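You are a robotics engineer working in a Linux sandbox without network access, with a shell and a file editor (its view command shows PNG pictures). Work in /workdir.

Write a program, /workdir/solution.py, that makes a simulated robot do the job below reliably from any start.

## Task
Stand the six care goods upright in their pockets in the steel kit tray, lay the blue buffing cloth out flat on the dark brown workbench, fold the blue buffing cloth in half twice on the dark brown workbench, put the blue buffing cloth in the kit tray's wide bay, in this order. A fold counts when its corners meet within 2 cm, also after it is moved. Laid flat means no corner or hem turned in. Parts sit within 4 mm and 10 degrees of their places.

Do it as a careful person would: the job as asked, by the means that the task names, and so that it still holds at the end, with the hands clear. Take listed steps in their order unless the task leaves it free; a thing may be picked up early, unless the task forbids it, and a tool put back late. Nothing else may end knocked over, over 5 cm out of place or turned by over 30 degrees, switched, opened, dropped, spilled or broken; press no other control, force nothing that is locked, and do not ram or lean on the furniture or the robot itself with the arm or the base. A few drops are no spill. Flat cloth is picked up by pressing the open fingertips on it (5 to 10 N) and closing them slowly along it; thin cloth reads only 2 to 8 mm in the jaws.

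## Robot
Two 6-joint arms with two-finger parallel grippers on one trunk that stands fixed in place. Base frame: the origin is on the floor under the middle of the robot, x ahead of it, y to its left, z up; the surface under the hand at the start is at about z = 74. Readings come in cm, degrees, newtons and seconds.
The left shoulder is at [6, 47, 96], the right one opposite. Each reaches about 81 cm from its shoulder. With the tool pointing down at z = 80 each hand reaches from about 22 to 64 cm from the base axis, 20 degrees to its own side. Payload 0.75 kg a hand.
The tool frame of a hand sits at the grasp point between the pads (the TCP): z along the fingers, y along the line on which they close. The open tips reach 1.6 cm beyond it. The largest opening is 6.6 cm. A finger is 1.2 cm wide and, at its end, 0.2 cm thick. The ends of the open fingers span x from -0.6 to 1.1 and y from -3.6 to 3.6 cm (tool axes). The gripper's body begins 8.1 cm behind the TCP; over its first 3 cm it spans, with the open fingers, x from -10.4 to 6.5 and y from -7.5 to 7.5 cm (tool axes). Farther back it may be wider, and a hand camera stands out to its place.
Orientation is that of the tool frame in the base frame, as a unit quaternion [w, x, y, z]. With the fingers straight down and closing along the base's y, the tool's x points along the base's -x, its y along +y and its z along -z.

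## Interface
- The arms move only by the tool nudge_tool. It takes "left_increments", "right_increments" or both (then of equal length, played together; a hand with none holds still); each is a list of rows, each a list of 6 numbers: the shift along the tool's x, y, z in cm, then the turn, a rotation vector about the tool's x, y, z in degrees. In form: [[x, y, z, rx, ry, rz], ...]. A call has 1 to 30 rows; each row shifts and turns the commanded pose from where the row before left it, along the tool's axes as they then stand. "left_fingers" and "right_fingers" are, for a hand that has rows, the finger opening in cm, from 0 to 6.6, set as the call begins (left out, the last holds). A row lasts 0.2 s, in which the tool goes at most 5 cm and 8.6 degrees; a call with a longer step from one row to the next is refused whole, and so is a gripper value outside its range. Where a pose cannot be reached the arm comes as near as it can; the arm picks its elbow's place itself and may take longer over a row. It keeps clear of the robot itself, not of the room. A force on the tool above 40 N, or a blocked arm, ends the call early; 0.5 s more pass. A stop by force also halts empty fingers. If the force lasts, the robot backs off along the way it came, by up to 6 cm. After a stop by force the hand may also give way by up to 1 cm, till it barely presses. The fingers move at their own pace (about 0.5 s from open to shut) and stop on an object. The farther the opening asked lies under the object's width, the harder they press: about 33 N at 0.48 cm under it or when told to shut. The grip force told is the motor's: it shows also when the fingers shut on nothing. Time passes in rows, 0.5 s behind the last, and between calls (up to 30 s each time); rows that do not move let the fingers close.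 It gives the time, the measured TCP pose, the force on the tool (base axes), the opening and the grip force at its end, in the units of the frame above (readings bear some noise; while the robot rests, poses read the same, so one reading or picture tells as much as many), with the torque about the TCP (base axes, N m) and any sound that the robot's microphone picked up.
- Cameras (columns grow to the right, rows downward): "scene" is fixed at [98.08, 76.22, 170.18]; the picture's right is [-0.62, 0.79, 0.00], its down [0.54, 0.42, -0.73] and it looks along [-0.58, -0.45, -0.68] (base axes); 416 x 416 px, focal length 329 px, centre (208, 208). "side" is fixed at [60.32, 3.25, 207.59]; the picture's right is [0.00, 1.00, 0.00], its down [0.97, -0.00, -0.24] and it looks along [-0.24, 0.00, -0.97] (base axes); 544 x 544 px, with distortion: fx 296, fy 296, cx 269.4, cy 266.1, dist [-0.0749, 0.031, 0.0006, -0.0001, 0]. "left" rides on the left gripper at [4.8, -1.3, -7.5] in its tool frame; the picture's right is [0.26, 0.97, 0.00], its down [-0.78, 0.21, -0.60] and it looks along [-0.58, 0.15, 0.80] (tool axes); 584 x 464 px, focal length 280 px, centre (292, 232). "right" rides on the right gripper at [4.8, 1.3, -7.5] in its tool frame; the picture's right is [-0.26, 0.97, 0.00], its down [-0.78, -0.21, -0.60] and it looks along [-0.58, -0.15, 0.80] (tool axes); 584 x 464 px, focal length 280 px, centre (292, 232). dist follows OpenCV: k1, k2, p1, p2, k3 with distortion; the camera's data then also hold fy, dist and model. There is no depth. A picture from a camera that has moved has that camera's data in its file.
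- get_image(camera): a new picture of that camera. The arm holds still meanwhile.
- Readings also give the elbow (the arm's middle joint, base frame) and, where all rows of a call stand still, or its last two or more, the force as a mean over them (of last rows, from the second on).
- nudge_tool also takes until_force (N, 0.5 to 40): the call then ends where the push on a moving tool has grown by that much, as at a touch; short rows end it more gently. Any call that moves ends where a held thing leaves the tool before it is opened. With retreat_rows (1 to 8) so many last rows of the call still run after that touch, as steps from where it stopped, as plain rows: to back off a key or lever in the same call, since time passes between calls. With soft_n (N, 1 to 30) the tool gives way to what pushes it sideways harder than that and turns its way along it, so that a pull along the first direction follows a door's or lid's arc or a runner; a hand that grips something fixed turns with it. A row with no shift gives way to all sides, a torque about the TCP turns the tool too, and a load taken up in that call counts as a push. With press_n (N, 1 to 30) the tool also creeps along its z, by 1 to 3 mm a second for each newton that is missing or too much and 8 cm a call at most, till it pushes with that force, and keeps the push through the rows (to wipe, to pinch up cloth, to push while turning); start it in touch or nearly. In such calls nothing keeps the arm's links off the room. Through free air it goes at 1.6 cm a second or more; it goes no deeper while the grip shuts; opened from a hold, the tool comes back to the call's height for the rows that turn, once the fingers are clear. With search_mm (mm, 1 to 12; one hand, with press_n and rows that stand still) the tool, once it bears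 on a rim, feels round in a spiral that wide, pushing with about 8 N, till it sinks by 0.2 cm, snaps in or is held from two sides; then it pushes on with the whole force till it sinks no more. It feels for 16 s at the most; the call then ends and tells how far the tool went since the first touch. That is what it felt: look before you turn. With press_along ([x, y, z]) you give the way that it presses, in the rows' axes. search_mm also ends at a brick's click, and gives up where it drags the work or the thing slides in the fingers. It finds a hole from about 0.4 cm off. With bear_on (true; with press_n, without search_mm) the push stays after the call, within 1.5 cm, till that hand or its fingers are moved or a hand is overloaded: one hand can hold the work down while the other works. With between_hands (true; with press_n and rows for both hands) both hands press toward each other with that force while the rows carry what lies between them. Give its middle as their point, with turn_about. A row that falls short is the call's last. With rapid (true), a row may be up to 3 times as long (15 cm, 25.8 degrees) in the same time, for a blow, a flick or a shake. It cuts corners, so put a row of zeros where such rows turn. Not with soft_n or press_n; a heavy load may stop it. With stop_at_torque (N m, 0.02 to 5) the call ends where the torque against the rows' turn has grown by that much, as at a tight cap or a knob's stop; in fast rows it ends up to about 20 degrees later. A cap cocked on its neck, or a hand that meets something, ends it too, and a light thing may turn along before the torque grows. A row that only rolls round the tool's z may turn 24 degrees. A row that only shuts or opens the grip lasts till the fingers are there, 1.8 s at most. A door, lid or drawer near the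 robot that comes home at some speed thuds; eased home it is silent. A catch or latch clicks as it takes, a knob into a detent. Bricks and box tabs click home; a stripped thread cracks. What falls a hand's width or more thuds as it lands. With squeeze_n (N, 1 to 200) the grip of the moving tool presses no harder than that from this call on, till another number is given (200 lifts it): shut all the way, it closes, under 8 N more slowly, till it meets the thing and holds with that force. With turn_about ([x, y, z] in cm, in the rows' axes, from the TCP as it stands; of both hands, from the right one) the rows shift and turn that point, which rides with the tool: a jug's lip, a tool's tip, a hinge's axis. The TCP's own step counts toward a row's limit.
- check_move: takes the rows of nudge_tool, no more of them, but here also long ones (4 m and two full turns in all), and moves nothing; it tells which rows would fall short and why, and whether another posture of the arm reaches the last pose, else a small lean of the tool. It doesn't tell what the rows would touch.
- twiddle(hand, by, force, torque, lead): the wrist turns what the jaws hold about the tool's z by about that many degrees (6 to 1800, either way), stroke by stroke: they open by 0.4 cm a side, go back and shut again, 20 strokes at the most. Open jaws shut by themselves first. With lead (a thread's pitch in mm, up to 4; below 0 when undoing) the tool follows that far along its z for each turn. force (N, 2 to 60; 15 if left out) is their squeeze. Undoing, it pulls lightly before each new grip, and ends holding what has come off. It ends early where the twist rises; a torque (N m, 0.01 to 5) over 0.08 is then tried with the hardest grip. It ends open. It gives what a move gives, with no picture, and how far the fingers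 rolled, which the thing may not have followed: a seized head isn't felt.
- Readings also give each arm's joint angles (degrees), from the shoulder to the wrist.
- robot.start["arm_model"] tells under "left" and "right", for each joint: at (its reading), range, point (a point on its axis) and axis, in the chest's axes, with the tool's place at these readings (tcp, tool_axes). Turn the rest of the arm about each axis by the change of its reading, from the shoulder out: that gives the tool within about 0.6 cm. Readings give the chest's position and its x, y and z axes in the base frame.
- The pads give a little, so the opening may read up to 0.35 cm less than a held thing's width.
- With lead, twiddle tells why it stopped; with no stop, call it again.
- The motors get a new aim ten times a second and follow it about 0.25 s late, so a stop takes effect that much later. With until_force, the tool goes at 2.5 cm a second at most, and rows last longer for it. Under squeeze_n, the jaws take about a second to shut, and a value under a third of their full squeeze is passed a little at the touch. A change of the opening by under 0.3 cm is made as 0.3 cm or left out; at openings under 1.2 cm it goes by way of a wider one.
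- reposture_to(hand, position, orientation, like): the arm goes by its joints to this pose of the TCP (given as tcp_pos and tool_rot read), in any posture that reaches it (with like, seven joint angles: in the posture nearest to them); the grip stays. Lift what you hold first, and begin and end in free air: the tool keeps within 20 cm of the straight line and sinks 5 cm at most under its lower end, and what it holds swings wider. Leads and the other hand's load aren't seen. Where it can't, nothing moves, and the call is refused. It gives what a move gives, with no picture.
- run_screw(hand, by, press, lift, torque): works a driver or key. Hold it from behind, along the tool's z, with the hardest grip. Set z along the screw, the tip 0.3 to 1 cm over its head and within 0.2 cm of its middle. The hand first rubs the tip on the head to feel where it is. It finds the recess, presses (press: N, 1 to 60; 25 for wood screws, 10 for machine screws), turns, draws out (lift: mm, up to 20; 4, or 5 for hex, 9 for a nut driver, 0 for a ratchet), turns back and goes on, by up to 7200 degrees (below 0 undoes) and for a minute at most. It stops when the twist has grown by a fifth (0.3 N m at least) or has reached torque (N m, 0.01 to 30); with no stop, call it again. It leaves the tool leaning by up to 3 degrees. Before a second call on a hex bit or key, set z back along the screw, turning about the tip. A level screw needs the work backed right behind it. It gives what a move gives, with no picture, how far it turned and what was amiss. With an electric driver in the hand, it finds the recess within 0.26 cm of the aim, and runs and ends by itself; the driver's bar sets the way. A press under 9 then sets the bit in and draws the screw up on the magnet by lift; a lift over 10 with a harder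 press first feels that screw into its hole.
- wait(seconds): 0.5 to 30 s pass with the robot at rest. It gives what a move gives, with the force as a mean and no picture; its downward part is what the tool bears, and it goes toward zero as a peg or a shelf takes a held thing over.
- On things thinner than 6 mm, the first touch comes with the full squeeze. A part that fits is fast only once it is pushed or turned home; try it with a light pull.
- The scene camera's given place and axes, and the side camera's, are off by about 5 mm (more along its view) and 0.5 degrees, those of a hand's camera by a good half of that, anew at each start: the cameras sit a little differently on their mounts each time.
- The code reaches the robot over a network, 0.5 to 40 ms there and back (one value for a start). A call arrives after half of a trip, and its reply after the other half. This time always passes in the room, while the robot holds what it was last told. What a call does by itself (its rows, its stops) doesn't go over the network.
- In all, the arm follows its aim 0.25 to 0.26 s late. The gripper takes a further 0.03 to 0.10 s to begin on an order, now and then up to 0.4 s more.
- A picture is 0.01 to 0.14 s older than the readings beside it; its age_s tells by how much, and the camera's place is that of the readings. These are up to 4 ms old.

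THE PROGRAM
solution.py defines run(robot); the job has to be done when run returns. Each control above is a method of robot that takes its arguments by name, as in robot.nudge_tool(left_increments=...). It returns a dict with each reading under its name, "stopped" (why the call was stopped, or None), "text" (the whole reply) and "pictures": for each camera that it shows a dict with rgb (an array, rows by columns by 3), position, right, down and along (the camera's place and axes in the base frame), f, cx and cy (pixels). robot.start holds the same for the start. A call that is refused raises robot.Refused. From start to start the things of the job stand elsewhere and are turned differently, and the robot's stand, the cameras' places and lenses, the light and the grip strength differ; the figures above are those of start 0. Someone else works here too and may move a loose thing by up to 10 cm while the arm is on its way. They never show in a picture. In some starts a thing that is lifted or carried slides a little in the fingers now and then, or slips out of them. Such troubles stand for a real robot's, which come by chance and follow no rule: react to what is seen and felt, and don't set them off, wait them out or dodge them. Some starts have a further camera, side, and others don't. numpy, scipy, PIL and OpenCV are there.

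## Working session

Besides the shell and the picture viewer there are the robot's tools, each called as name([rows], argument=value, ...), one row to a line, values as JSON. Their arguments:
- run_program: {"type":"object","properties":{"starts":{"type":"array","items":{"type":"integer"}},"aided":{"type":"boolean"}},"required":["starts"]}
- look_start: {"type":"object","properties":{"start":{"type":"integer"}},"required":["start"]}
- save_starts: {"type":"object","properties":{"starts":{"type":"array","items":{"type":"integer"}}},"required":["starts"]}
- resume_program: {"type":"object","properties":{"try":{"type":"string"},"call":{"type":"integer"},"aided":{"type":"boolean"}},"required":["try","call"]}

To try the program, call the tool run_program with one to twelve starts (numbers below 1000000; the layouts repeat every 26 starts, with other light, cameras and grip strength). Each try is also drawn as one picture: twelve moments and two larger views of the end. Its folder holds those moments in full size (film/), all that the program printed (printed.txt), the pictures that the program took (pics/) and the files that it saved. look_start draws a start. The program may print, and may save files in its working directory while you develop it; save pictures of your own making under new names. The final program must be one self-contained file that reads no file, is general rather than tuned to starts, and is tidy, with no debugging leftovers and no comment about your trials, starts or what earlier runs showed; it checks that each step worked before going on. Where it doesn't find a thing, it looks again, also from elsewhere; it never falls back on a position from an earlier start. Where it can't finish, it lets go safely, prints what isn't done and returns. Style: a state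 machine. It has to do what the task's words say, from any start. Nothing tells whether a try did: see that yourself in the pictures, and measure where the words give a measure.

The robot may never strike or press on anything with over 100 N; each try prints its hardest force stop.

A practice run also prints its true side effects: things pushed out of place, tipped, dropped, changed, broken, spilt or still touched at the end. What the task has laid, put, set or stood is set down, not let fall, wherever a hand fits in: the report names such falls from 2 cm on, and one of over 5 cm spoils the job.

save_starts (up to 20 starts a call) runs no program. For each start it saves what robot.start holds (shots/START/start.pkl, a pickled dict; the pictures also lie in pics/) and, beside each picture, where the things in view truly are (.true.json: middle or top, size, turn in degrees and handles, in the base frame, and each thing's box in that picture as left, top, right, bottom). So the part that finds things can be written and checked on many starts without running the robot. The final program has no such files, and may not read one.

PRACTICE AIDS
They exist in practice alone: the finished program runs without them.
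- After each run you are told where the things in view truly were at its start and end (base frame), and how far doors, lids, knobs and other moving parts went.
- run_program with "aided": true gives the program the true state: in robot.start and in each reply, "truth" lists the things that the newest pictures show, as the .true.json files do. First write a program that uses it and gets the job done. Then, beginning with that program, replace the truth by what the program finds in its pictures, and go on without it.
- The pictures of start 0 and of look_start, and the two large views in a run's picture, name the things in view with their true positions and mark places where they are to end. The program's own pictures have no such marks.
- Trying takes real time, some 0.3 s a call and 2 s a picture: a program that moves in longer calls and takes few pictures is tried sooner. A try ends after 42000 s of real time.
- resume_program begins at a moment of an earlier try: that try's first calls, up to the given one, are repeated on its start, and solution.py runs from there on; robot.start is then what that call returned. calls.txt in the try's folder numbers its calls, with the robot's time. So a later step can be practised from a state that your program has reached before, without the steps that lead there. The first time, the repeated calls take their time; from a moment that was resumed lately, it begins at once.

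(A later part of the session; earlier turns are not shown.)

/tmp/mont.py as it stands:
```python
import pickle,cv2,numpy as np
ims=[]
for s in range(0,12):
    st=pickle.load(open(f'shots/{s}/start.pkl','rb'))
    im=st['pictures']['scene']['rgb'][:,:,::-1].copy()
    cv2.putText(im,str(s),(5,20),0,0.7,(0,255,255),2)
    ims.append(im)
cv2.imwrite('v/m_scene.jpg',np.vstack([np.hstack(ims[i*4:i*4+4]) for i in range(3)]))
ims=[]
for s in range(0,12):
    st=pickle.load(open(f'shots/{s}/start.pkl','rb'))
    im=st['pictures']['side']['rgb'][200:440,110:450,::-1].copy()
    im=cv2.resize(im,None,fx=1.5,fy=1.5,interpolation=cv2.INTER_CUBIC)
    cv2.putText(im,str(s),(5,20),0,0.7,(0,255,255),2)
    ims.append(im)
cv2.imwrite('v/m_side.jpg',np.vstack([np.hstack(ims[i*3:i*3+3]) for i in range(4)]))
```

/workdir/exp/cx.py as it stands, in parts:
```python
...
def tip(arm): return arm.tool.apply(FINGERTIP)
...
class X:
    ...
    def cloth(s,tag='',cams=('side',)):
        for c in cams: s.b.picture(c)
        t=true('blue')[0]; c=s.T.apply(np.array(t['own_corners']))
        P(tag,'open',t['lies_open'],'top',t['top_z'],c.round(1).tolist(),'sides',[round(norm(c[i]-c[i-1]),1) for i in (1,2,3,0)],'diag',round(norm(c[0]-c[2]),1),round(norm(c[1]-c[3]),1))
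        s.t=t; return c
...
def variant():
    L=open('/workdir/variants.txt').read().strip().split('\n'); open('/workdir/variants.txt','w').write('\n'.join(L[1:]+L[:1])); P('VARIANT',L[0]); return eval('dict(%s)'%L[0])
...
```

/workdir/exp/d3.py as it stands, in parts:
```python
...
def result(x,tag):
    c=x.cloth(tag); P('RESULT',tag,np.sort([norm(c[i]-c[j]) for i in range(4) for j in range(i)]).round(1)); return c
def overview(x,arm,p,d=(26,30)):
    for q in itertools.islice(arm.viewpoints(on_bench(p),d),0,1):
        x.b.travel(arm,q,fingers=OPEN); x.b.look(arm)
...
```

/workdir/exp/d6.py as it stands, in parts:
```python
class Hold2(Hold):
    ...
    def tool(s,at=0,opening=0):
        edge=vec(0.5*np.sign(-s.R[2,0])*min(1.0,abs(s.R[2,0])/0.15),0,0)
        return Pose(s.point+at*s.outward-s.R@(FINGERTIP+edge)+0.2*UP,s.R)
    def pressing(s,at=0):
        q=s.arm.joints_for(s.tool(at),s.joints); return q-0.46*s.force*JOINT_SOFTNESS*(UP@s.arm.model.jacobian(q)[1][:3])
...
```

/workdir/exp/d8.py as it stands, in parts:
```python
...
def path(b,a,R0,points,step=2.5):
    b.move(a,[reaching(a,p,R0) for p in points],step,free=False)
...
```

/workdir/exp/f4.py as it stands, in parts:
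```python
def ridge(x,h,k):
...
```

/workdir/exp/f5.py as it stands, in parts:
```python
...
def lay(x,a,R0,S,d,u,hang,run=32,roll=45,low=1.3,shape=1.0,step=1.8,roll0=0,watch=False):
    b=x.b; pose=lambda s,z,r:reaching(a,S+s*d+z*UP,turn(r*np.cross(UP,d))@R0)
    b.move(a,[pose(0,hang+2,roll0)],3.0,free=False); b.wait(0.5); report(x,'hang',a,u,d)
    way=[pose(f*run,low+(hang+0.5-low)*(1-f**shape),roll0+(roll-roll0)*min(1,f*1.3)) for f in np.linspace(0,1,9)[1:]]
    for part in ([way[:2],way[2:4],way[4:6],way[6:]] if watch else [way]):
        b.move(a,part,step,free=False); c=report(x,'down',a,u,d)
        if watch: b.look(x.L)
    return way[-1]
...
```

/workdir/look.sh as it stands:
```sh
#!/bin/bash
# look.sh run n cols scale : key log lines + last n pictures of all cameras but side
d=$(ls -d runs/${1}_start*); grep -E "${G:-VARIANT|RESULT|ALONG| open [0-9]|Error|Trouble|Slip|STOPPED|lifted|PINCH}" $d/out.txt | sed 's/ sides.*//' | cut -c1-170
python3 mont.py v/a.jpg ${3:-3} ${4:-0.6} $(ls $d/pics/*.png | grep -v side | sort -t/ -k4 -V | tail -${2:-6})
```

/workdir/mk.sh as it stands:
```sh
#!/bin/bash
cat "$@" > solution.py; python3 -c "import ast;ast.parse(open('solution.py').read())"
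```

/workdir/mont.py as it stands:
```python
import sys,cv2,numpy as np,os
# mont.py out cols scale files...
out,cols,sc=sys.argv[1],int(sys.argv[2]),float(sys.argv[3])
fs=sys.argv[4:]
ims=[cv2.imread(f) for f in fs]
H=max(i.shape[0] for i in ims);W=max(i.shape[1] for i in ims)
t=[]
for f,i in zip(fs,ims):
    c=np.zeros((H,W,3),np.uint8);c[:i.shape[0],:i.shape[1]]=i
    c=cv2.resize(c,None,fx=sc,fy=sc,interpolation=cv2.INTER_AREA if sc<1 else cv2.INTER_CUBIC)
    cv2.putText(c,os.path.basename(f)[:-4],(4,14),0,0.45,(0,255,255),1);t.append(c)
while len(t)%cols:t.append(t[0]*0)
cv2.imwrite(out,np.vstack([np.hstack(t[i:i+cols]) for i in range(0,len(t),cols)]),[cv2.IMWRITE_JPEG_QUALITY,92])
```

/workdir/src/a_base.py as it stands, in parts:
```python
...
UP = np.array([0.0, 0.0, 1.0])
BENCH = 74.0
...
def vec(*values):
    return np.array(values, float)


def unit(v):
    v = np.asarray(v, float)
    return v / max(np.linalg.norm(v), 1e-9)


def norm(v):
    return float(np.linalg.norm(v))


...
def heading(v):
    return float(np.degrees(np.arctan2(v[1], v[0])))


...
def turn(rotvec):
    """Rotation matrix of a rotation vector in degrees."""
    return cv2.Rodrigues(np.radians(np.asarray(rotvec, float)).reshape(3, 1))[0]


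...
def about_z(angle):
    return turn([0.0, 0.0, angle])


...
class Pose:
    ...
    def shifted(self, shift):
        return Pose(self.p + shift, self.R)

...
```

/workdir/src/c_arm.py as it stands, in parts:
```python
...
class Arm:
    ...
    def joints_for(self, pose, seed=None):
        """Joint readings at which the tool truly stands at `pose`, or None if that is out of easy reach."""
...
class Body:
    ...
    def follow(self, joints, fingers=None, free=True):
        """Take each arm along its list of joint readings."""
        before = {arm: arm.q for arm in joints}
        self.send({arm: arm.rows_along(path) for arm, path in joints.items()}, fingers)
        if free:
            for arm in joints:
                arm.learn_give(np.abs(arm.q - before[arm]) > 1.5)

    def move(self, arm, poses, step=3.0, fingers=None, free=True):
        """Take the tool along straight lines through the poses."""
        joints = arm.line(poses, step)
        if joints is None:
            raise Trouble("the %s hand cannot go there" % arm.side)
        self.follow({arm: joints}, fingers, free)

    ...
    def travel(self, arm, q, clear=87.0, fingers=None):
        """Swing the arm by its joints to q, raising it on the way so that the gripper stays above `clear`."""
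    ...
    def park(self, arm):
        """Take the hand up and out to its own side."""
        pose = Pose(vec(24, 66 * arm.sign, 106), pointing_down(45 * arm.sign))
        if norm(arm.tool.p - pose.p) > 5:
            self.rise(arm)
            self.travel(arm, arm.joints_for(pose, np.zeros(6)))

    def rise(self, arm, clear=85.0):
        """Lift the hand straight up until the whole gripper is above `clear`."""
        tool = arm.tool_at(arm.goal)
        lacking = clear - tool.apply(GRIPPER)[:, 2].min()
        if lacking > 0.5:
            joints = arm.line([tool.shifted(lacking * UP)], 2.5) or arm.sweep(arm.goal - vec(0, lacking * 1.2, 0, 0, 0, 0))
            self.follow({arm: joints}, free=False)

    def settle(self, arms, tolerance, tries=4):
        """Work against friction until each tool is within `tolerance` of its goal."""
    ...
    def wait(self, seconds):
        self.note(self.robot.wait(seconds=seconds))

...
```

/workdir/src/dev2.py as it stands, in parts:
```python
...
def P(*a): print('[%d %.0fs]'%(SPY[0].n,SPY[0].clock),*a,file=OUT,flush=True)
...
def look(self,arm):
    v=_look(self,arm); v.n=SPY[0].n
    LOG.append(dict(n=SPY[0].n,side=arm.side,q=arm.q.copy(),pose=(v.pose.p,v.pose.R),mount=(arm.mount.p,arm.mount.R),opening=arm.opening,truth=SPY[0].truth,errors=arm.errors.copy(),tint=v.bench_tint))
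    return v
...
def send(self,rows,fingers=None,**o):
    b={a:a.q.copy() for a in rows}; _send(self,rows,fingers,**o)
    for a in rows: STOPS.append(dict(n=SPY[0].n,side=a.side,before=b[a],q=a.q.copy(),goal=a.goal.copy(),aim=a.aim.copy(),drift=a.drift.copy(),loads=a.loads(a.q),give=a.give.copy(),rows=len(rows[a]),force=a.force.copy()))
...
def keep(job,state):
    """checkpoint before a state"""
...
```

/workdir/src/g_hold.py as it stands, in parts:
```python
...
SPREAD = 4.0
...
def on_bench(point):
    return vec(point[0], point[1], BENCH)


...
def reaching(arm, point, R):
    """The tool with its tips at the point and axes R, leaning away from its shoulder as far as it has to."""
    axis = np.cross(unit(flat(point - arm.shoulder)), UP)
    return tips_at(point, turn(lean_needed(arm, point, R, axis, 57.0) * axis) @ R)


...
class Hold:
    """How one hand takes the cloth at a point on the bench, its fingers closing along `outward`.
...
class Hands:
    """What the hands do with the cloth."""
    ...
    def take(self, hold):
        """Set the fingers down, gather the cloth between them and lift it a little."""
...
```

```bash
cd /workdir && G='VARIANT|ALONG|PINCH|RESULT two|Error|Trouble|Slip|STOPPED' ./look.sh 078 3 3 0.6
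```

```text
[348 449s] VARIANT os=(2.6,2.6,2.6),lays=[dict(run=32,roll=45),dict(run=32,roll=0),dict(run=22,roll=45,shape=2),dict(run=17,roll=45),dict(run=32,roll=45,roll0=45,shape=1.
[357 462s] PINCH gather 5.8 [ 2.2  2.2 -2.  -2. ] 76.3
[362 467s] PINCH gather 10.3 [ 4.   3.9 -4.1 -4.2] 77.6
[367 471s] PINCH gather 7.8 [ 5.6  5.4 -5.9 -6.1] 78.7
[370 473s] PINCH shut 0.97 [ 6.1  5.4 -5.9 -6.2] 79.0
[375 477s] VARIANT {'run': 32, 'roll': 45}
[378 480s] ALONG hang [ 1.2 -0.7  1.9  1.9] across [7.3 7.5 6.9 6.9] z [4.1 2.6 2.8 3.4] max 2.8
[380 485s] ALONG down [12.8 15.1 14.8 14.2] across [7.2 5.3 5.9 6. ] z [0.3 0.1 0.7 0.7] max 3.0
[381 488s] VARIANT {'run': 32, 'roll': 0}
[384 491s] ALONG hang [ 0.8 -1.1  1.4  1.4] across [7.6 7.5 7.6 7.5] z [4.3 3.  3.4 3.8] max 2.6
[386 496s] ALONG down [12.5 15.  14.6 14.3] across [7.8 5.2 6.2 5.8] z [0.3 0.1 0.7 0.9] max 3.6
[387 499s] VARIANT {'run': 22, 'roll': 45, 'shape': 2}
[390 502s] ALONG hang [ 1.4 -0.5  2.1  2.1] across [7.8 7.6 7.7 7.4] z [4.5 3.  3.6 3.8] max 2.7
[392 507s] ALONG down [12.6 15.1 14.8 14.6] across [7.5 5.3 6.3 5.9] z [0.2 0.1 0.6 0.8] max 3.3
[393 510s] VARIANT {'run': 17, 'roll': 45}
[396 512s] ALONG hang [ 1.3 -0.6  2.4  2.4] across [7.7 7.2 7.4 7.2] z [4.4 2.9 3.5 3.7] max 3.1
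[398 516s] ALONG down [10.7 14.3 14.4 14.5] across [8.4 5.3 6.7 6.1] z [0.5 0.1 0.5 0.7] max 4.8
[399 519s] VARIANT {'run': 32, 'roll': 45, 'roll0': 45, 'shape': 1.5}
[402 522s] ALONG hang [ 0.4 -0.6  1.3  1.3] across [6.4 5.  6.7 5.9] z [3.1 1.6 2.3 2.4] max 2.7
[404 527s] ALONG down [13.7 15.4 15.1 15.3] across [6.6 4.6 6.1 5.8] z [0.1 0.1 0.7 0.8] max 2.6
[407 531s] RESULT two [0.5 1.4 1.5 1.7 1.9 2.6]
[407 531s] ALONG [-1.1  0.5  0.2  0.4] ACROSS [ 0.8 -1.2  0.4  0. ] top 76.9
```

```bash
cd /workdir
cat > exp/f6.py <<'E'
def experiment(job):
    x=X(job); L,R=x.L,x.R; b=x.b; k=variant(); b.park(L); H=Hands(b)
    c=x.cloth('strip')+vec(0,0.3,0); A,B=on_bench((c[0]+c[1])/2),on_bench((c[2]+c[3])/2); v=unit(B-A); u=np.cross(v,UP); inset=k.get('inset',6)
    h=Hold(R,A-inset*u,-v,0,k.get('roll',10),90); h.ends=k.get('ends',-2.5)
    b.rise(R,80); b.travel(R,R.joints_for(h.tool(h.lands).shifted(5*UP),h.joints),79,SPREAD); H.take(h); b.look(R); c=x.cloth('g'); P('PINCH',(c-tip(R)).round(1).tolist()[:2])
    pose=lambda p,r:reaching(R,p,turn(r*np.cross(UP,-v))@h.level)
    G=A-inset*u-29*v; b.move(R,[pose(A-inset*u+3*UP,20),pose(G+3*UP,30)],2.5,free=False)
    c=x.cloth('dragged')+vec(0,0.3,0); P('PINCH',(c-tip(R)).round(1).tolist(),R.opening); B=on_bench((c[2]+c[3])/2); v2=unit(B-on_bench(G+inset*u)); E=B-inset*np.cross(v2,UP)+k.get('over',0)*v2
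    top=k.get('top',14); end=k.get('end',-35); low=k.get('low',1.6)
    way=[pose(G+(E-G)*(1-np.cos(np.pi*f))/2*0.5+(E-G)*f*0.5+UP*(3+(low-3)*f+top*np.sin(np.pi*f)),30+(end-30)*min(1,f*1.2)) for f in np.linspace(0,1,11)[1:]]
    b.move(R,way[:5],2.0,free=False); b.look(R); x.cloth('mid'); b.move(R,way[5:],2.0,free=False); c=result(x,'down'); P('ALONG',((c-tip(R))@v).round(1),'ACROSS',((c-tip(R))@u).round(1),R.opening); b.look(R)
    b.send({R:[[0.0]*6]},3.0,squeeze_n=200); e=way[-1]; b.look(R); b.move(R,[e.shifted(2*v+2*UP),e.shifted(3*v+10*UP)],1.5,free=False)
    c=result(x,'two'); P('ALONG',((c-c.mean(0))@v).round(1),'ACROSS',((c-c.mean(0))@u).round(1),'top',x.t['top_z']); overview(x,R,E-9*v,(26,30,34)); keep(job,'quarter')
E
cat > variants.txt <<'E'
top=14
E
./mk.sh src/[a-h]_*.py src/dev2.py exp/cx.py exp/d3.py exp/d6.py exp/d8.py exp/f6.py
```

```text
(no output)
```

resume_program(try="026_start1", call=345, aided=true)

```text
start 1: the program ran to its end; ended at 485 s after 27 calls; force stops 0; side effects: none; picture: runs/079_start1/film.png
truly, at the start (base frame, cm): steel kit tray middle [37.1, 32.0, 75.4], turned -91.0 degrees; polish bottle middle [59.5, 35.2, 78.4], turned -171.0 degrees; wax jar middle [62.9, 8.6, 76.0], turned -174.0 degrees; buffing bar middle [72.6, 32.4, 77.1], turned -46.0 degrees; buffing bar middle [60.2, 19.6, 77.1], turned 83.0 degrees; scouring block middle [75.7, 38.5, 76.3], turned 22.0 degrees; hand brush middle [60.2, 27.6, 76.5], turned -128.0 degrees; blue buffing cloth middle [47.2, -7.3, 76.7], its own corners [[48.4, -13.6, 74.2], [57.3, -13.3, 74.1], [50.3, -12.5, 79.3], [38.9, 1.7, 74.1]], 17% lying open; dark brown workbench top [60.0, -30.5, 74.0], turned -90.0 degrees; kit tray's wide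 bay top [37.0, 28.5, 74.4], turned -91.0 degrees
truly, at the end (base frame, cm): steel kit tray middle [37.2, 31.9, 75.4], turned -92.0 degrees; polish bottle middle [28.0, 41.8, 78.8], turned -169.0 degrees; wax jar middle [33.4, 41.6, 76.4], turned -125.0 degrees; buffing bar middle [38.8, 43.3, 77.5], turned -92.0 degrees; buffing bar middle [38.7, 39.5, 77.5], turned 89.0 degrees; scouring block middle [42.9, 41.4, 76.7], turned 88.0 degrees; hand brush middle [47.3, 41.2, 76.9], turned -92.0 degrees; blue buffing cloth middle [41.9, -24.4, 74.7], its own corners [[47.5, -12.2, 75.3], [47.4, -14.9, 74.7], [47.7, -16.0, 74.2], [48.6, -16.3, 74.3]], 27% lying open; dark brown workbench top [60.0, -30.5, 74.0], turned -90.0 degrees; kit tray's wide bay top [37.1, 28.4, 74.4], turned -92.0 degrees; washer middle [70.8, -34.7, 76.0], turned -90.0 degrees; sleeve nut middle [72.8, -32.5, 76.3], turned 36.0 degrees; washer middle [73.0, -36.3, 76.8], turned -90.0 degrees; wide washer middle [72.2, -39.5, 76.6], turned -88.0 degrees; sleeve nut middle [74.6, -31.7, 76.4], turned -83.0 degrees; washer middle [71.2, -42.3, 76.0], turned -90.0 degrees
```

```bash
cd /workdir && G='VARIANT|ALONG|PINCH|RESULT|Error|Trouble|Slip|STOPPED|lifted' ./look.sh 079 6 3 0.6
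```

```text
[348 449s] VARIANT top=14
[356 464s]   lifted right 0.27 12.6
[358 464s] PINCH [[5.2, -1.7, 0.8], [3.9, -1.7, -0.0]]
[360 467s] PINCH [[5.0, -2.0, -0.2], [4.0, -1.3, -0.5], [5.0, 36.6, -2.4], [5.6, 36.2, -2.5]] 0.27
[365 474s] RESULT down [0.9 1.7 2.7 3.2 4.1 4.4]
[365 474s] ALONG [-0.6  0.2 -0.4 -0.8] ACROSS [4.8 4.9 5.7 6.6] 0.25
[370 482s] RESULT two [1.  1.2 1.9 2.8 4.  4.4]
[370 482s] ALONG [ 2.7 -0.  -1.1 -1.5] ACROSS [-0.1 -0.4 -0.2  0.7] top 78.2
```

View /workdir/v/a.jpg

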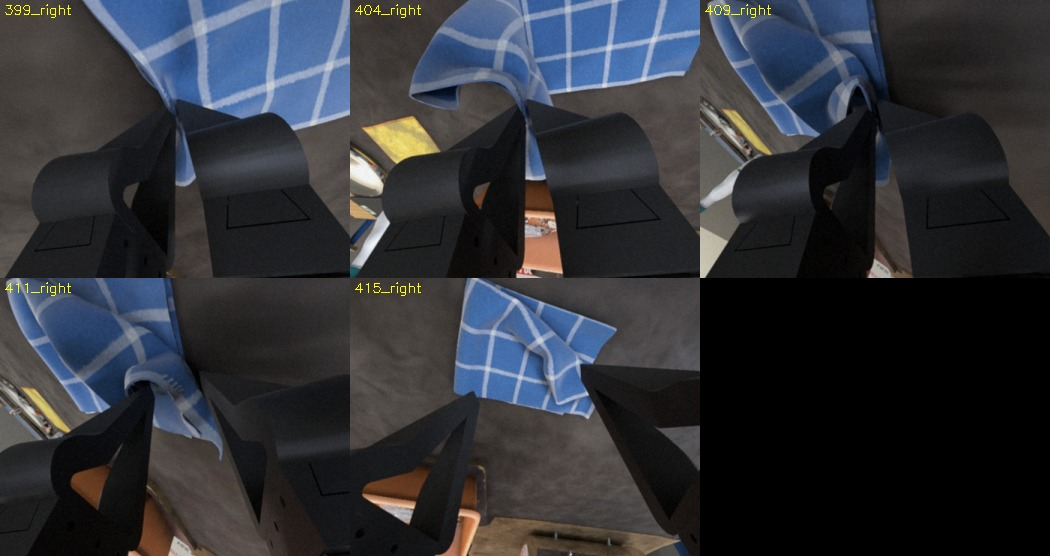

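```bash
cd /workdir
cat > variants.txt <<'E'
os=(2.6,2.6,2.6),inset=3,lays=[dict(run=32,roll=45,roll0=45,shape=1.5),dict(run=32,roll=60,roll0=60,shape=1.5,low=3)]
os=(2.6,2.6,2.6),inset=1.5,lays=[dict(run=32,roll=45,roll0=45,shape=1.5)]
os=(3.2,3.2,3.2,3.2),inset=4,sq=8,lays=[dict(run=32,roll=45,roll0=45,shape=1.5)]
E
./mk.sh src/[a-h]_*.py src/dev2.py exp/cx.py exp/d3.py exp/d6.py exp/d8.py exp/f4.py exp/f5.py
```

```text
(no output)
```

resume_program(try="026_start1", call=345, aided=true)

```text
start 1: the program ran to its end; ended at 502 s after 46 calls; force stops 0; side effects: none; picture: runs/080_start1/film.png
truly, at the start (base frame, cm): steel kit tray middle [37.1, 32.0, 75.4], turned -91.0 degrees; polish bottle middle [59.5, 35.2, 78.4], turned -171.0 degrees; wax jar middle [62.9, 8.6, 76.0], turned -174.0 degrees; buffing bar middle [72.6, 32.4, 77.1], turned -46.0 degrees; buffing bar middle [60.2, 19.6, 77.1], turned 83.0 degrees; scouring block middle [75.7, 38.5, 76.3], turned 22.0 degrees; hand brush middle [60.2, 27.6, 76.5], turned -128.0 degrees; blue buffing cloth middle [47.2, -7.3, 76.7], its own corners [[48.4, -13.6, 74.2], [57.3, -13.3, 74.1], [50.3, -12.5, 79.3], [38.9, 1.7, 74.1]], 17% lying open; dark brown workbench top [60.0, -30.5, 74.0], turned -90.0 degrees; kit tray's wide bay top [37.0, 28.5, 74.4], turned -91.0 degrees
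truly, at the end (base frame, cm): steel kit tray middle [37.2, 31.9, 75.4], turned -92.0 degrees; polish bottle middle [28.0, 41.8, 78.8], turned -169.0 degrees; wax jar middle [33.4, 41.6, 76.4], turned -125.0 degrees; buffing bar middle [38.8, 43.3, 77.5], turned -92.0 degrees; buffing bar middle [38.7, 39.5, 77.5], turned 89.0 degrees; scouring block middle [42.9, 41.4, 76.7], turned 88.0 degrees; hand brush middle [47.3, 41.2, 76.9], turned -92.0 degrees; blue buffing cloth middle [42.2, -24.2, 74.9], its own corners [[50.8, -17.8, 74.2], [47.6, -14.6, 74.5], [50.3, -16.2, 75.0], [50.8, -18.3, 74.3]], 25% lying open; dark brown workbench top [60.0, -30.5, 74.0], turned -90.0 degrees; kit tray's wide bay top [37.1, 28.4, 74.4], turned -92.0 degrees; washer middle [70.8, -34.7, 76.0], turned -90.0 degrees; sleeve nut middle [72.8, -32.5, 76.3], turned 36.0 degrees; washer middle [73.0, -36.3, 76.8], turned -90.0 degrees; sleeve nut middle [74.6, -31.7, 76.4], turned -83.0 degrees; wide washer middle [72.2, -39.5, 76.6], turned -88.0 degrees; washer middle [71.2, -42.3, 76.0], turned -90.0 degrees
```

resume_program(try="026_start1", call=345, aided=true)

```text
start 1: the program ran to its end; ended at 491 s after 40 calls; force stops 0; side effects: none; picture: runs/081_start1/film.png
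truly, at the start (base frame, cm): steel kit tray middle [37.1, 32.0, 75.4], turned -91.0 degrees; polish bottle middle [59.5, 35.2, 78.4], turned -171.0 degrees; wax jar middle [62.9, 8.6, 76.0], turned -174.0 degrees; buffing bar middle [72.6, 32.4, 77.1], turned -46.0 degrees; buffing bar middle [60.2, 19.6, 77.1], turned 83.0 degrees; scouring block middle [75.7, 38.5, 76.3], turned 22.0 degrees; hand brush middle [60.2, 27.6, 76.5], turned -128.0 degrees; blue buffing cloth middle [47.2, -7.3, 76.7], its own corners [[48.4, -13.6, 74.2], [57.3, -13.3, 74.1], [50.3, -12.5, 79.3], [38.9, 1.7, 74.1]], 17% lying open; dark brown workbench top [60.0, -30.5, 74.0], turned -90.0 degrees; kit tray's wide bay top [37.0, 28.5, 74.4], turned -91.0 degrees
truly, at the end (base frame, cm): steel kit tray middle [37.2, 31.9, 75.4], turned -92.0 degrees; polish bottle middle [28.0, 41.8, 78.8], turned -169.0 degrees; wax jar middle [33.4, 41.6, 76.4], turned -125.0 degrees; buffing bar middle [38.8, 43.3, 77.5], turned -92.0 degrees; buffing bar middle [38.7, 39.5, 77.5], turned 89.0 degrees; scouring block middle [42.9, 41.4, 76.7], turned 88.0 degrees; hand brush middle [47.3, 41.2, 76.9], turned -92.0 degrees; blue buffing cloth middle [41.8, -24.4, 74.7], its own corners [[50.7, -17.2, 74.1], [48.8, -16.0, 74.1], [50.6, -16.4, 74.6], [49.9, -16.7, 74.8]], 25% lying open; dark brown workbench top [60.0, -30.5, 74.0], turned -90.0 degrees; kit tray's wide bay top [37.1, 28.4, 74.4], turned -92.0 degrees; washer middle [70.8, -34.7, 76.0], turned -90.0 degrees; sleeve nut middle [72.8, -32.5, 76.3], turned 36.0 degrees; washer middle [73.0, -36.3, 76.8], turned -90.0 degrees; sleeve nut middle [74.6, -31.7, 76.4], turned -83.0 degrees; wide washer middle [72.2, -39.5, 76.6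], turned -88.0 degrees; washer middle [71.2, -42.3, 76.0], turned -90.0 degrees
```

resume_program(try="026_start1", call=345, aided=true)

```text
start 1: the program ran to its end; ended at 499 s after 45 calls; force stops 0; side effects: none; picture: runs/082_start1/film.png
truly, at the start (base frame, cm): steel kit tray middle [37.1, 32.0, 75.4], turned -91.0 degrees; polish bottle middle [59.5, 35.2, 78.4], turned -171.0 degrees; wax jar middle [62.9, 8.6, 76.0], turned -174.0 degrees; buffing bar middle [72.6, 32.4, 77.1], turned -46.0 degrees; buffing bar middle [60.2, 19.6, 77.1], turned 83.0 degrees; scouring block middle [75.7, 38.5, 76.3], turned 22.0 degrees; hand brush middle [60.2, 27.6, 76.5], turned -128.0 degrees; blue buffing cloth middle [47.2, -7.3, 76.7], its own corners [[48.4, -13.6, 74.2], [57.3, -13.3, 74.1], [50.3, -12.5, 79.3], [38.9, 1.7, 74.1]], 17% lying open; dark brown workbench top [60.0, -30.5, 74.0], turned -90.0 degrees; kit tray's wide bay top [37.0, 28.5, 74.4], turned -91.0 degrees
truly, at the end (base frame, cm): steel kit tray middle [37.2, 31.9, 75.4], turned -92.0 degrees; polish bottle middle [28.0, 41.8, 78.8], turned -169.0 degrees; wax jar middle [33.4, 41.6, 76.4], turned -125.0 degrees; buffing bar middle [38.8, 43.3, 77.5], turned -92.0 degrees; buffing bar middle [38.7, 39.5, 77.5], turned 89.0 degrees; scouring block middle [42.9, 41.4, 76.7], turned 88.0 degrees; hand brush middle [47.3, 41.2, 76.9], turned -92.0 degrees; blue buffing cloth middle [40.9, -25.2, 74.6], its own corners [[50.0, -18.3, 74.5], [48.2, -16.6, 74.1], [48.6, -16.4, 74.7], [48.7, -16.8, 74.8]], 26% lying open; dark brown workbench top [60.0, -30.5, 74.0], turned -90.0 degrees; kit tray's wide bay top [37.1, 28.4, 74.4], turned -92.0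 degrees; washer middle [70.8, -34.7, 76.0], turned -90.0 degrees; sleeve nut middle [72.8, -32.5, 76.3], turned 36.0 degrees; washer middle [73.0, -36.3, 76.8], turned -90.0 degrees; sleeve nut middle [74.6, -31.7, 76.4], turned -83.0 degrees; wide washer middle [72.2, -39.5, 76.6], turned -88.0 degrees; washer middle [71.2, -42.3, 76.0], turned -90.0 degrees
```

```bash
cd /workdir && cat > multi.sh <<'E'
#!/bin/bash
# multi.sh n cols scale runs... : key lines and the last n pictures of each run
n=$1; c=$2; s=$3; shift 3; F=""
for r in "$@"; do d=$(ls -d runs/${r}_start*); echo "== $r"; grep -E "${G:-VARIANT|ALONG|PINCH shut|RESULT two|Error|Trouble|Slip|STOPPED}" $d/out.txt | sed 's/^\[[0-9]* [0-9]*s\] //' | cut -c1-${W:-130}; F="$F $(ls $d/pics/*.png | grep -v side | sort -t/ -k4 -V | tail -$n)"; done
python3 mont.py v/a.jpg $c $s $F
E
chmod +x multi.sh; ./multi.sh 3 3 0.55 080 081 082
```

```text
== 080
VARIANT os=(2.6,2.6,2.6),inset=3,lays=[dict(run=32,roll=45,roll0=45,shape=1.5),dict(run=32,roll=60,roll0=60,shape=1.5,low=3)]
PINCH shut 0.34 [ 8.2  6.7 -7.  -8.6] 80.9
VARIANT {'run': 32, 'roll': 45, 'roll0': 45, 'shape': 1.5}
ALONG hang [ 1.1 -0.9  3.2  3.2] across [5.6 4.8 6.5 7. ] z [3.2 1.6 3.  5.3] max 5.9
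ALONG down [11.7 15.2 14.2 12.2] across [7.4 4.  5.8 6.3] z [0.3 0.2 0.8 0.2] max 4.9
VARIANT {'run': 32, 'roll': 60, 'roll0': 60, 'shape': 1.5, 'low': 3}
ALONG hang [-1.9  0.8  1.7  1.3] across [5.1 3.  7.  7.2] z [3.6 1.5 3.9 6.4] max 6.5
ALONG down [11.5 14.9 13.  10.9] across [7.3 4.3 6.9 7.3] z [0.3 0.5 1.  0.3] max 5.0
RESULT two [0.5 1.9 2.3 3.2 4.5 4.9]
ALONG [-1.1  2.3  0.5 -1.6] ACROSS [ 0.9 -2.1  0.5  0.8] top 77.0
== 081
VARIANT os=(2.6,2.6,2.6),inset=1.5,lays=[dict(run=32,roll=45,roll0=45,shape=1.5)]
PINCH shut 0.55 [ 8.5  8.3 -7.5 -8. ] 79.9
VARIANT {'run': 32, 'roll': 45, 'roll0': 45, 'shape': 1.5}
ALONG hang [0.6 0.3 1.6 3.1] across [6.4 5.7 7.  4.7] z [1.8 1.5 2.1 2.4] max 3.2
ALONG down [11.8 13.1 12.7 12.4] across [6.1 4.2 6.  5.3] z [0.1 0.1 0.7 0.8] max 2.2
RESULT two [0.8 0.9 1.2 1.5 1.9 2.2]
ALONG [-0.7  0.6  0.1 -0.1] ACROSS [ 0.7 -1.2  0.6 -0.1] top 77.0
== 082
VARIANT os=(3.2,3.2,3.2,3.2),inset=4,sq=8,lays=[dict(run=32,roll=45,roll0=45,shape=1.5)]
PINCH shut 0.64 [ 8.4  8.2 -7.9 -8.3] 79.9
VARIANT {'run': 32, 'roll': 45, 'roll0': 45, 'shape': 1.5}
ALONG hang [1.7 0.4 1.9 1.9] across [6.5 5.9 6.4 6.3] z [2.2 1.2 1.5 1.8] max 1.7
ALONG down [10.9 12.8 12.9 12.6] across [7.8 6.1 6.5 6.6] z [0.4 0.1 0.7 0.8] max 2.6
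RESULT two [0.4 0.7 0.9 2.  2.4 2.5]
ALONG [-1.3  0.5  0.6  0.2] ACROSS [ 1.  -0.6 -0.2 -0.2] top 77.3
```

View /workdir/v/a.jpg

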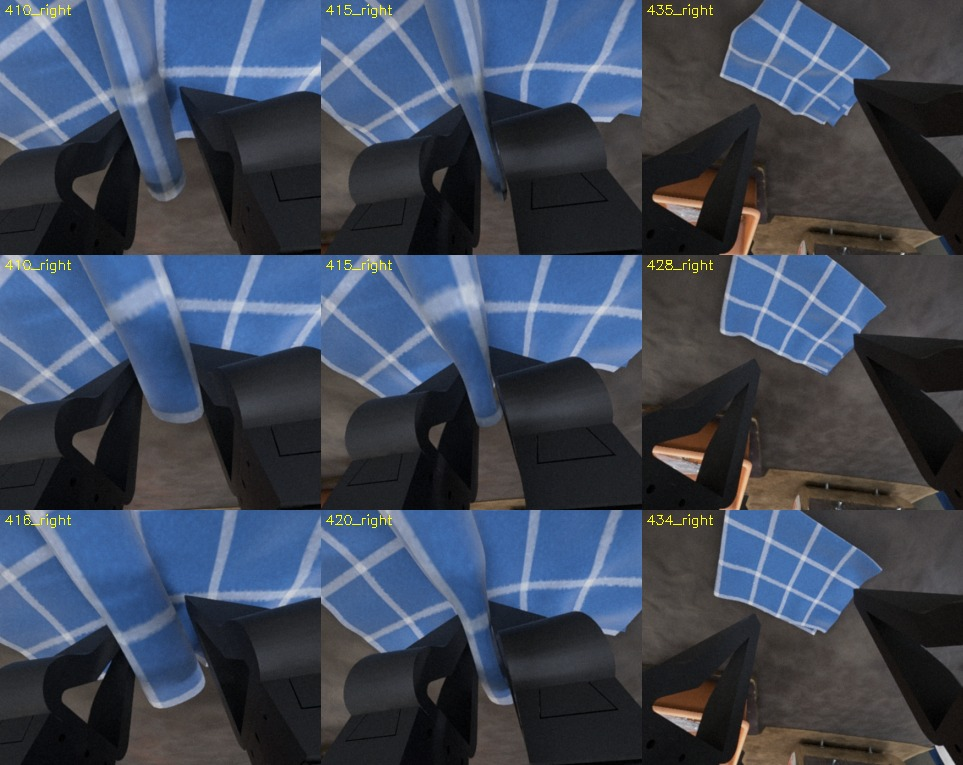

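```bash
cd /workdir
cat > exp/f7.py <<'E'
def corner_state(x,tag,o):
    c=x.cloth(tag); r=c-c.mean(0); P('ALONG',tag,'diag',(r@o).round(1),'perp',(r@np.cross(UP,o)).round(1),'z',(c[:,2]-BENCH).round(1),'max %.1f'%max(norm(p-q) for p in c for q in c),c.mean(0)[:2].round(1)); return c
def jog(x,a,o,D=1.6,closes=(3.0,),F=5):
    b=x.b; c=x.cloth('j')+vec(0,0.3,0); n=np.cross(UP,o); s=c@n; G=on_bench(((c@o).mean()-D)*o+(s.max()+s.min())/2*n)
    hs=[Hold2(a,G,heading(o)+f,None,0,6.6,F) for f in (0,180)]; h=min((h for h in hs if h.joints is not None),key=lambda h:abs(h.joints[5])); still={a:[[0.0]*6]}
    if norm(a.tool.p-h.tool().p)>8: b.rise(a,80); b.travel(a,a.joints_for(h.tool().shifted(4*UP),h.joints),78,6.6)
    b.move(a,[h.tool().shifted(2*UP),h.tool().shifted(1.0*UP)],2.0,6.6); b.settle([a],0.2)
    b.follow({a:list(np.linspace(a.goal,h.pressing(),5)[1:])},free=False); b.look(a)
    for s in closes:
        b.send(still,s,squeeze_n=200); corner_state(x,'closed %.1f'%a.opening,o); b.look(a)
        b.send(still,6.6); corner_state(x,'opened',o)
    b.move(a,[h.tool().shifted(3*UP)],2.0,free=False)
def experiment(job):
    x=X(job); L,R=x.L,x.R; b=x.b; k=variant(); b.park(L)
    c=x.cloth('strip')+vec(0,0.3,0); A,B=on_bench((c[0]+c[1])/2),on_bench((c[2]+c[3])/2); v=unit(B-A); u=np.cross(v,UP)
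    M=(A+B)/2-k.get('inset',6)*u+k.get('off',-0.3)*v; h=Hold2(R,M,heading(u),None,k.get('tilt',0),k.get('o',6.6),k.get('F',6))
    b.rise(R,80); b.travel(R,R.joints_for(h.tool().shifted(5*UP),h.joints),79,h.spread)
    ridge(x,h,k); R0=h.upright
    path(b,R,R0,[M+10*UP,M+17*UP]); b.wait(1.0); c=x.cloth('hang'); hang=17-(c[:,2].min()-BENCH); d=-v; S=M+6*v
    if k.get('flip'):
        S=S-6*u; b.move(R,[reaching(R,S+17*UP,about_z(t)@R0) for t in (45,90,135,180)],2.5,free=False); R0=about_z(180)@R0; u=-u
    end=lay(x,R,R0,S,d,u,hang,**k.get('lay',dict(run=30,roll=45,roll0=45,shape=1.5)))
    b.send({R:[[0.0]*6]},4.0,squeeze_n=200); b.move(R,[end.shifted(-5*end.R[:,2]+UP),end.shifted(-8*end.R[:,2]+8*UP)],1.5,free=False)
    o=unit(u+v); corner_state(x,'released',o)
    for j in k.get('jogs',()): jog(x,R,o,**j)
    c=result(x,'two'); overview(x,R,c.mean(0)-10*o,(26,30,34)); keep(job,'quarter')
E
cat > variants.txt <<'E'
os=(3.2,3.2,3.2,3.2),inset=4,sq=8,jogs=[dict(D=1.7,closes=(3.0,1.8,0.0))]
os=(3.2,3.2,3.2,3.2),inset=4,sq=8,flip=1,jogs=[dict(D=1.7,closes=(3.0,1.8,0.0))]
E
./mk.sh src/[a-h]_*.py src/dev2.py exp/cx.py exp/d3.py exp/d6.py exp/d8.py exp/f4.py exp/f5.py exp/f7.py
```

```text
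(no output)
```

resume_program(try="026_start1", call=345, aided=true)

```text
start 1: the program ran to its end; ended at 515 s after 67 calls; force stops 0; side effects: none; picture: runs/083_start1/film.png
truly, at the start (base frame, cm): steel kit tray middle [37.1, 32.0, 75.4], turned -91.0 degrees; polish bottle middle [59.5, 35.2, 78.4], turned -171.0 degrees; wax jar middle [62.9, 8.6, 76.0], turned -174.0 degrees; buffing bar middle [72.6, 32.4, 77.1], turned -46.0 degrees; buffing bar middle [60.2, 19.6, 77.1], turned 83.0 degrees; scouring block middle [75.7, 38.5, 76.3], turned 22.0 degrees; hand brush middle [60.2, 27.6, 76.5], turned -128.0 degrees; blue buffing cloth middle [47.2, -7.3, 76.7], its own corners [[48.4, -13.6, 74.2], [57.3, -13.3, 74.1], [50.3, -12.5, 79.3], [38.9, 1.7, 74.1]], 17% lying open; dark brown workbench top [60.0, -30.5, 74.0], turned -90.0 degrees; kit tray's wide bay top [37.0, 28.5, 74.4], turned -91.0 degrees
truly, at the end (base frame, cm): steel kit tray middle [37.2, 31.9, 75.4], turned -92.0 degrees; polish bottle middle [28.0, 41.8, 78.8], turned -169.0 degrees; wax jar middle [33.4, 41.6, 76.4], turned -125.0 degrees; buffing bar middle [38.8, 43.3, 77.5], turned -92.0 degrees; buffing bar middle [38.7, 39.5, 77.5], turned 89.0 degrees; scouring block middle [42.9, 41.4, 76.7], turned 88.0 degrees; hand brush middle [47.3, 41.2, 76.9], turned -92.0 degrees; blue buffing cloth middle [40.5, -22.2, 74.8], its own corners [[48.5, -13.6, 74.2], [47.6, -12.5, 74.4], [46.9, -15.0, 76.3], [47.5, -15.3, 75.7]], 25% lying open; dark brown workbench top [60.0, -30.5, 74.0], turned -90.0 degrees; kit tray's wide bay top [37.1, 28.4, 74.4], turned -92.0 degrees; washer middle [70.8, -34.7, 76.0], turned -90.0 degrees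; sleeve nut middle [72.8, -32.5, 76.3], turned 36.0 degrees; washer middle [73.0, -36.3, 76.8], turned -90.0 degrees; sleeve nut middle [74.6, -31.7, 76.4], turned -83.0 degrees; wide washer middle [72.2, -39.5, 76.6], turned -88.0 degrees; washer middle [71.2, -42.3, 76.0], turned -90.0 degrees
```

resume_program(try="026_start1", call=345, aided=true)

```text
start 1: the program ran to its end; ended at 494 s after 39 calls; force stops 0; side effects: ck cloth is still touched; picture: runs/084_start1/film.png
truly, at the start (base frame, cm): steel kit tray middle [37.1, 32.0, 75.4], turned -91.0 degrees; polish bottle middle [59.5, 35.2, 78.4], turned -171.0 degrees; wax jar middle [62.9, 8.6, 76.0], turned -174.0 degrees; buffing bar middle [72.6, 32.4, 77.1], turned -46.0 degrees; buffing bar middle [60.2, 19.6, 77.1], turned 83.0 degrees; scouring block middle [75.7, 38.5, 76.3], turned 22.0 degrees; hand brush middle [60.2, 27.6, 76.5], turned -128.0 degrees; blue buffing cloth middle [47.2, -7.3, 76.7], its own corners [[48.4, -13.6, 74.2], [57.3, -13.3, 74.1], [50.3, -12.5, 79.3], [38.9, 1.7, 74.1]], 17% lying open; dark brown workbench top [60.0, -30.5, 74.0], turned -90.0 degrees; kit tray's wide bay top [37.0, 28.5, 74.4], turned -91.0 degrees
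truly, at the end (base frame, cm): steel kit tray middle [37.2, 31.9, 75.4], turned -92.0 degrees; polish bottle middle [28.0, 41.8, 78.8], turned -169.0 degrees; wax jar middle [33.4, 41.6, 76.4], turned -125.0 degrees; buffing bar middle [38.8, 43.3, 77.5], turned -92.0 degrees; buffing bar middle [38.7, 39.5, 77.5], turned 89.0 degrees; scouring block middle [42.9, 41.4, 76.7], turned 88.0 degrees; hand brush middle [47.3, 41.2, 76.9], turned -92.0 degrees; blue buffing cloth middle [37.1, 2.6, 83.9], its own corners [[31.5, 2.2, 76.9], [31.1, 3.7, 76.2], [31.3, 1.5, 75.4], [32.0, 1.1, 75.3]], 9% lying open; dark brown workbench top [60.0, -30.5, 74.0], turned -90.0 degrees; kit tray's wide bay top [37.1, 28.4, 74.4], turned -92.0 degrees
EXC
```

```bash
cd /workdir && ls runs | tail -3; ./multi.sh 5 5 0.45 083 084
```

```text
082_start1
083_start1
084_start1
== 083
VARIANT os=(3.2,3.2,3.2,3.2),inset=4,sq=8,jogs=[dict(D=1.7,closes=(3.0,1.8,0.0))]
PINCH shut 1.06 [ 7.1  7.  -8.8 -9. ] 78.1
ALONG hang [3.2 2.7 3.4 3.4] across [6.4 5.8 5.9 5.9] z [3.  1.8 5.9 6.3] max 4.6
ALONG down [12.8 15.  11.2 10.9] across [7.2 5.3 5.4 5.5] z [0.5 0.1 0.9 0.8] max 4.2
ALONG released diag [ 1.1  1.4 -1.2 -1.4] perp [-0.7  2.1 -0.5 -0.9] z [0.5 0.1 0.9 0.8] max 4.2 [ 47.5 -15.1]
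ALONG closed 2.9 diag [ 1.   1.5 -1.2 -1.3] perp [-0.1  0.3  0.  -0.3] z [1.1 0.1 2.  1.9] max 3.4 [ 46.9 -14.9]
ALONG opened diag [ 0.9  1.4 -1.1 -1.2] perp [-0.6  1.6 -0.3 -0.8] z [1.  0.1 1.4 1.2] max 3.7 [ 47.2 -14.9]
ALONG closed 1.6 diag [ 1.   1.5 -1.2 -1.3] perp [-0.6  0.4  0.2 -0. ] z [0.7 1.3 2.5 2.2] max 3.0 [ 46.9 -14.5]
ALONG opened diag [ 0.8  1.3 -1.1 -1.1] perp [-1.2  1.7 -0.1 -0.4] z [0.1 0.1 1.6 1.4] max 3.5 [ 47.5 -14.8]
ALONG closed 0.7 diag [ 1.1  1.1 -1.1 -1.1] perp [-0.1  0.4 -0.1 -0.2] z [1.1 2.2 3.2 2.6] max 3.0 [ 46.8 -14.5]
ALONG opened diag [ 1.1  0.8 -1.  -0.8] perp [-0.4  1.1 -0.  -0.6] z [0.2 0.9 2.4 1.8] max 3.1 [ 47.1 -14.5]
RESULT two [0.9 1.4 2.5 3.  3.1 3.2]
== 084
VARIANT os=(3.2,3.2,3.2,3.2),inset=4,sq=8,flip=1,jogs=[dict(D=1.7,closes=(3.0,1.8,0.0))]
PINCH shut 0.63 [ 8.   7.8 -7.6 -7.9] 79.4
ALONG hang [ 0.7  2.3  0.  -0.4] across [3.6 3.9 3.8 3.2] z [2.9 2.2 1.4 1.3] max 2.9
    raise Trouble("the %s hand cannot go there" % arm.side)
<run_path>.Trouble: the right hand cannot go there
```

View /workdir/v/a.jpg

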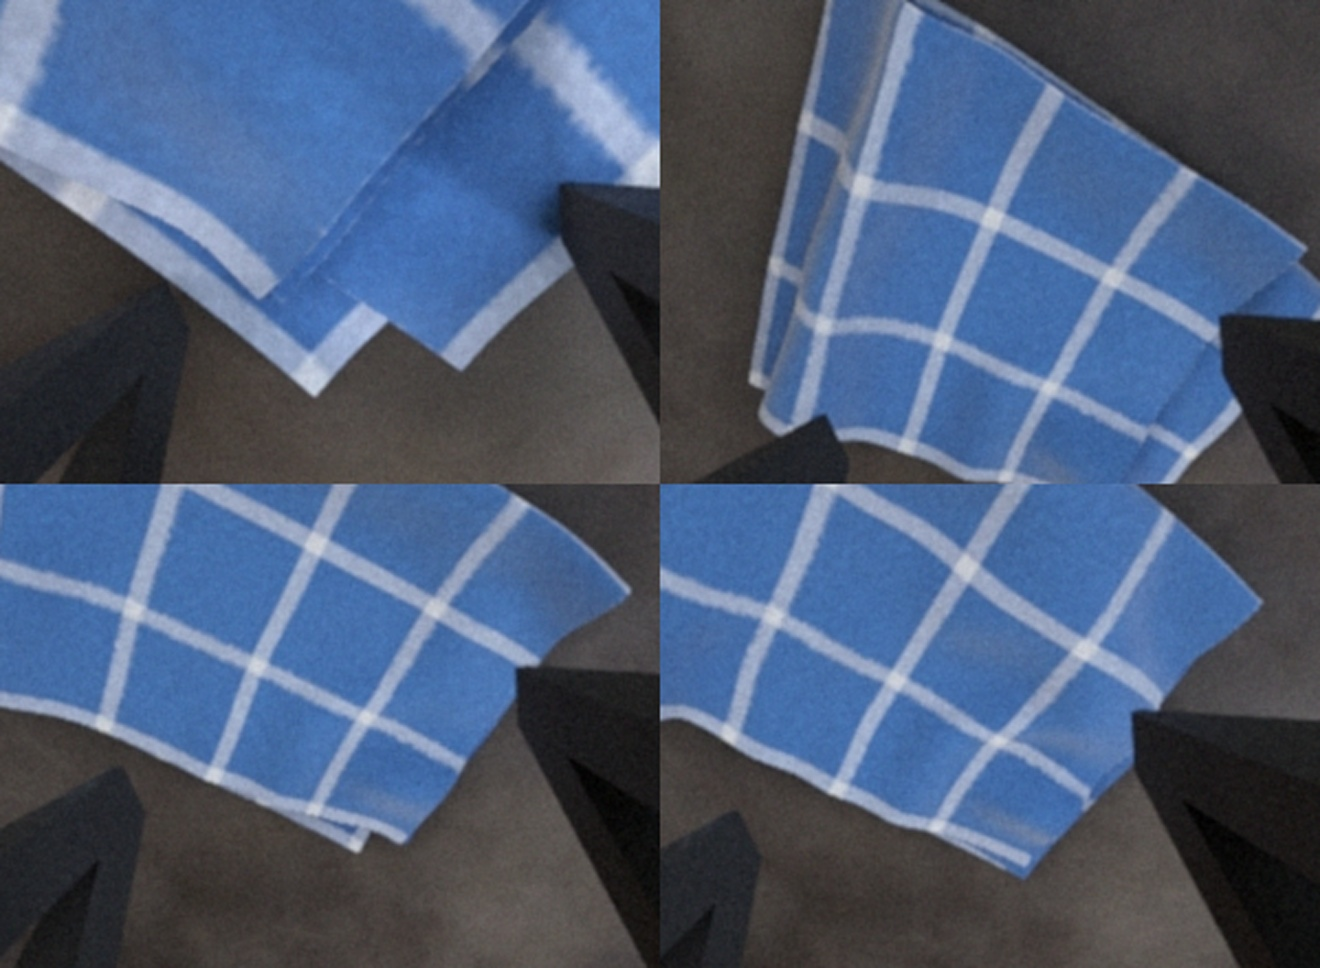

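```bash
cd /workdir
python3 - <<'E'
import cv2,glob,numpy as np
a=cv2.imread('runs/083_start1/pics/437_right.png')[60:280,130:430]
b=cv2.imread('runs/083_start1/pics/456_right.png')[0:220,130:430]
c=cv2.imread('runs/082_start1/pics/434_right.png')[60:280,150:450]
d=cv2.imread('runs/081_start1/pics/428_right.png')[40:260,170:470]
im=np.vstack([np.hstack([a,b]),np.hstack([c,d])])
cv2.imwrite('v/a.jpg',cv2.resize(im,None,fx=2.2,fy=2.2,interpolation=cv2.INTER_CUBIC))
E
cat exp/f2.py; grep -E "open [0-9]" runs/026_start1/out.txt | cut -c1-150
```

```text
def view_at(b,arm,p,yaw,dist,lean):
    R=pointing_down(yaw,lean); tool=Pose(p-R@arm.mount.apply(dist*unit((0,-0.28,1))),R); q=arm.joints_for(tool,np.zeros(6)); P('view',tool.p.round(),q)
    if q is not None and not OFF: b.travel(arm,q,80,OPEN); b.look(arm)
def experiment(job):
    x=X(job); L,R=x.L,x.R; b=x.b; k=variant(); b.park(L)
    c=x.cloth('strip')+vec(0,0.3,0); A,B=on_bench((c[0]+c[1])/2),on_bench((c[2]+c[3])/2); v=unit(B-A); u=np.cross(v,UP)
    M=(A+B)/2-k.get('inset',6)*u+k.get('off',-0.4)*v; h=Hold2(R,M,heading(u),None,0,k.get('o',6.6),k.get('F',6))
    b.rise(R,80); b.travel(R,R.joints_for(h.tool().shifted(5*UP),h.joints),79,h.spread)
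    wide(b,h,k.get('o1',2.6),k.get('up',0.9)); x.cloth('lifted'); b.look(R)
    path(b,R,h.upright,[M+8*UP]); x.cloth('8'); b.look(R); path(b,R,h.upright,[M+14*UP]); x.cloth('14'); path(b,R,h.upright,[M+26*UP]); b.wait(1.0); x.cloth('hang'); P(tip(R))
    for yaw in (45,90,135):
        b.move(R,[reaching(R,M+26*UP,about_z(yaw)@h.upright)],free=False); b.wait(1.0)
        if yaw==45: view_at(b,L,M+17*UP,-90,30,55)
        else: b.look(L)
[321 419s] flat open 0.98 top 75.0 [[57.0, -22.6, 74.1], [27.8, -24.5, 74.1], [25.7, 14.2, 74.1], [54.3, 16.5, 74.1]] sides [29.3, 38.8, 28.7, 39.2] d
[337 440s] hang open 0.09 top 92.2 [[55.8, -22.4, 78.0], [55.6, -22.7, 77.7], [52.0, 16.1, 77.4], [53.3, 16.2, 78.1]] sides [0.5, 39.0, 1.5, 38.7] dia
[339 444s] down open 0.49 top 76.5 [[46.6, -23.5, 74.1], [46.0, -23.6, 74.1], [43.5, 15.9, 74.6], [44.1, 15.8, 74.5]] sides [0.6, 39.6, 0.6, 39.4] dia
[343 445s] open open 0.51 top 75.6 [[46.6, -23.5, 74.1], [46.0, -23.6, 74.1], [43.5, 15.9, 74.6], [44.1, 15.7, 74.5]] sides [0.6, 39.6, 0.6, 39.3] dia
[345 447s] folded open 0.51 top 75.6 [[46.6, -23.5, 74.1], [46.0, -23.6, 74.1], [43.5, 15.9, 74.6], [44.1, 15.7, 74.5]] sides [0.6, 39.6, 0.6, 39.3] d
[349 452s] strip open 0.51 top 75.6 [[46.6, -23.5, 74.1], [46.0, -23.6, 74.1], [43.5, 15.9, 74.6], [44.1, 15.7, 74.5]] sides [0.6, 39.6, 0.6, 39.3] di
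[360 472s] hang open 0.11 top 97.3 [[45.2, -20.7, 77.2], [39.6, -22.7, 74.6], [41.8, -11.0, 74.6], [43.8, -20.1, 77.1]] sides [6.5, 11.9, 9.6, 1.5] di
[362 476s] down open 0.28 top 77.5 [[44.3, -9.6, 74.1], [30.0, -16.8, 75.0], [42.4, -3.4, 74.4], [43.4, -8.4, 74.5]] sides [16.0, 18.3, 5.1, 1.6] diag
[365 477s] open open 0.28 top 77.0 [[44.3, -10.0, 74.1], [30.0, -16.8, 74.9], [42.5, -3.4, 74.4], [43.4, -8.4, 74.4]] sides [15.9, 18.3, 5.1, 1.9] dia
[367 480s] folded open 0.29 top 77.0 [[44.3, -10.0, 74.1], [29.9, -16.8, 74.9], [42.4, -3.4, 74.4], [43.4, -8.4, 74.5]] sides [15.9, 18.3, 5.1, 1.9] d
```

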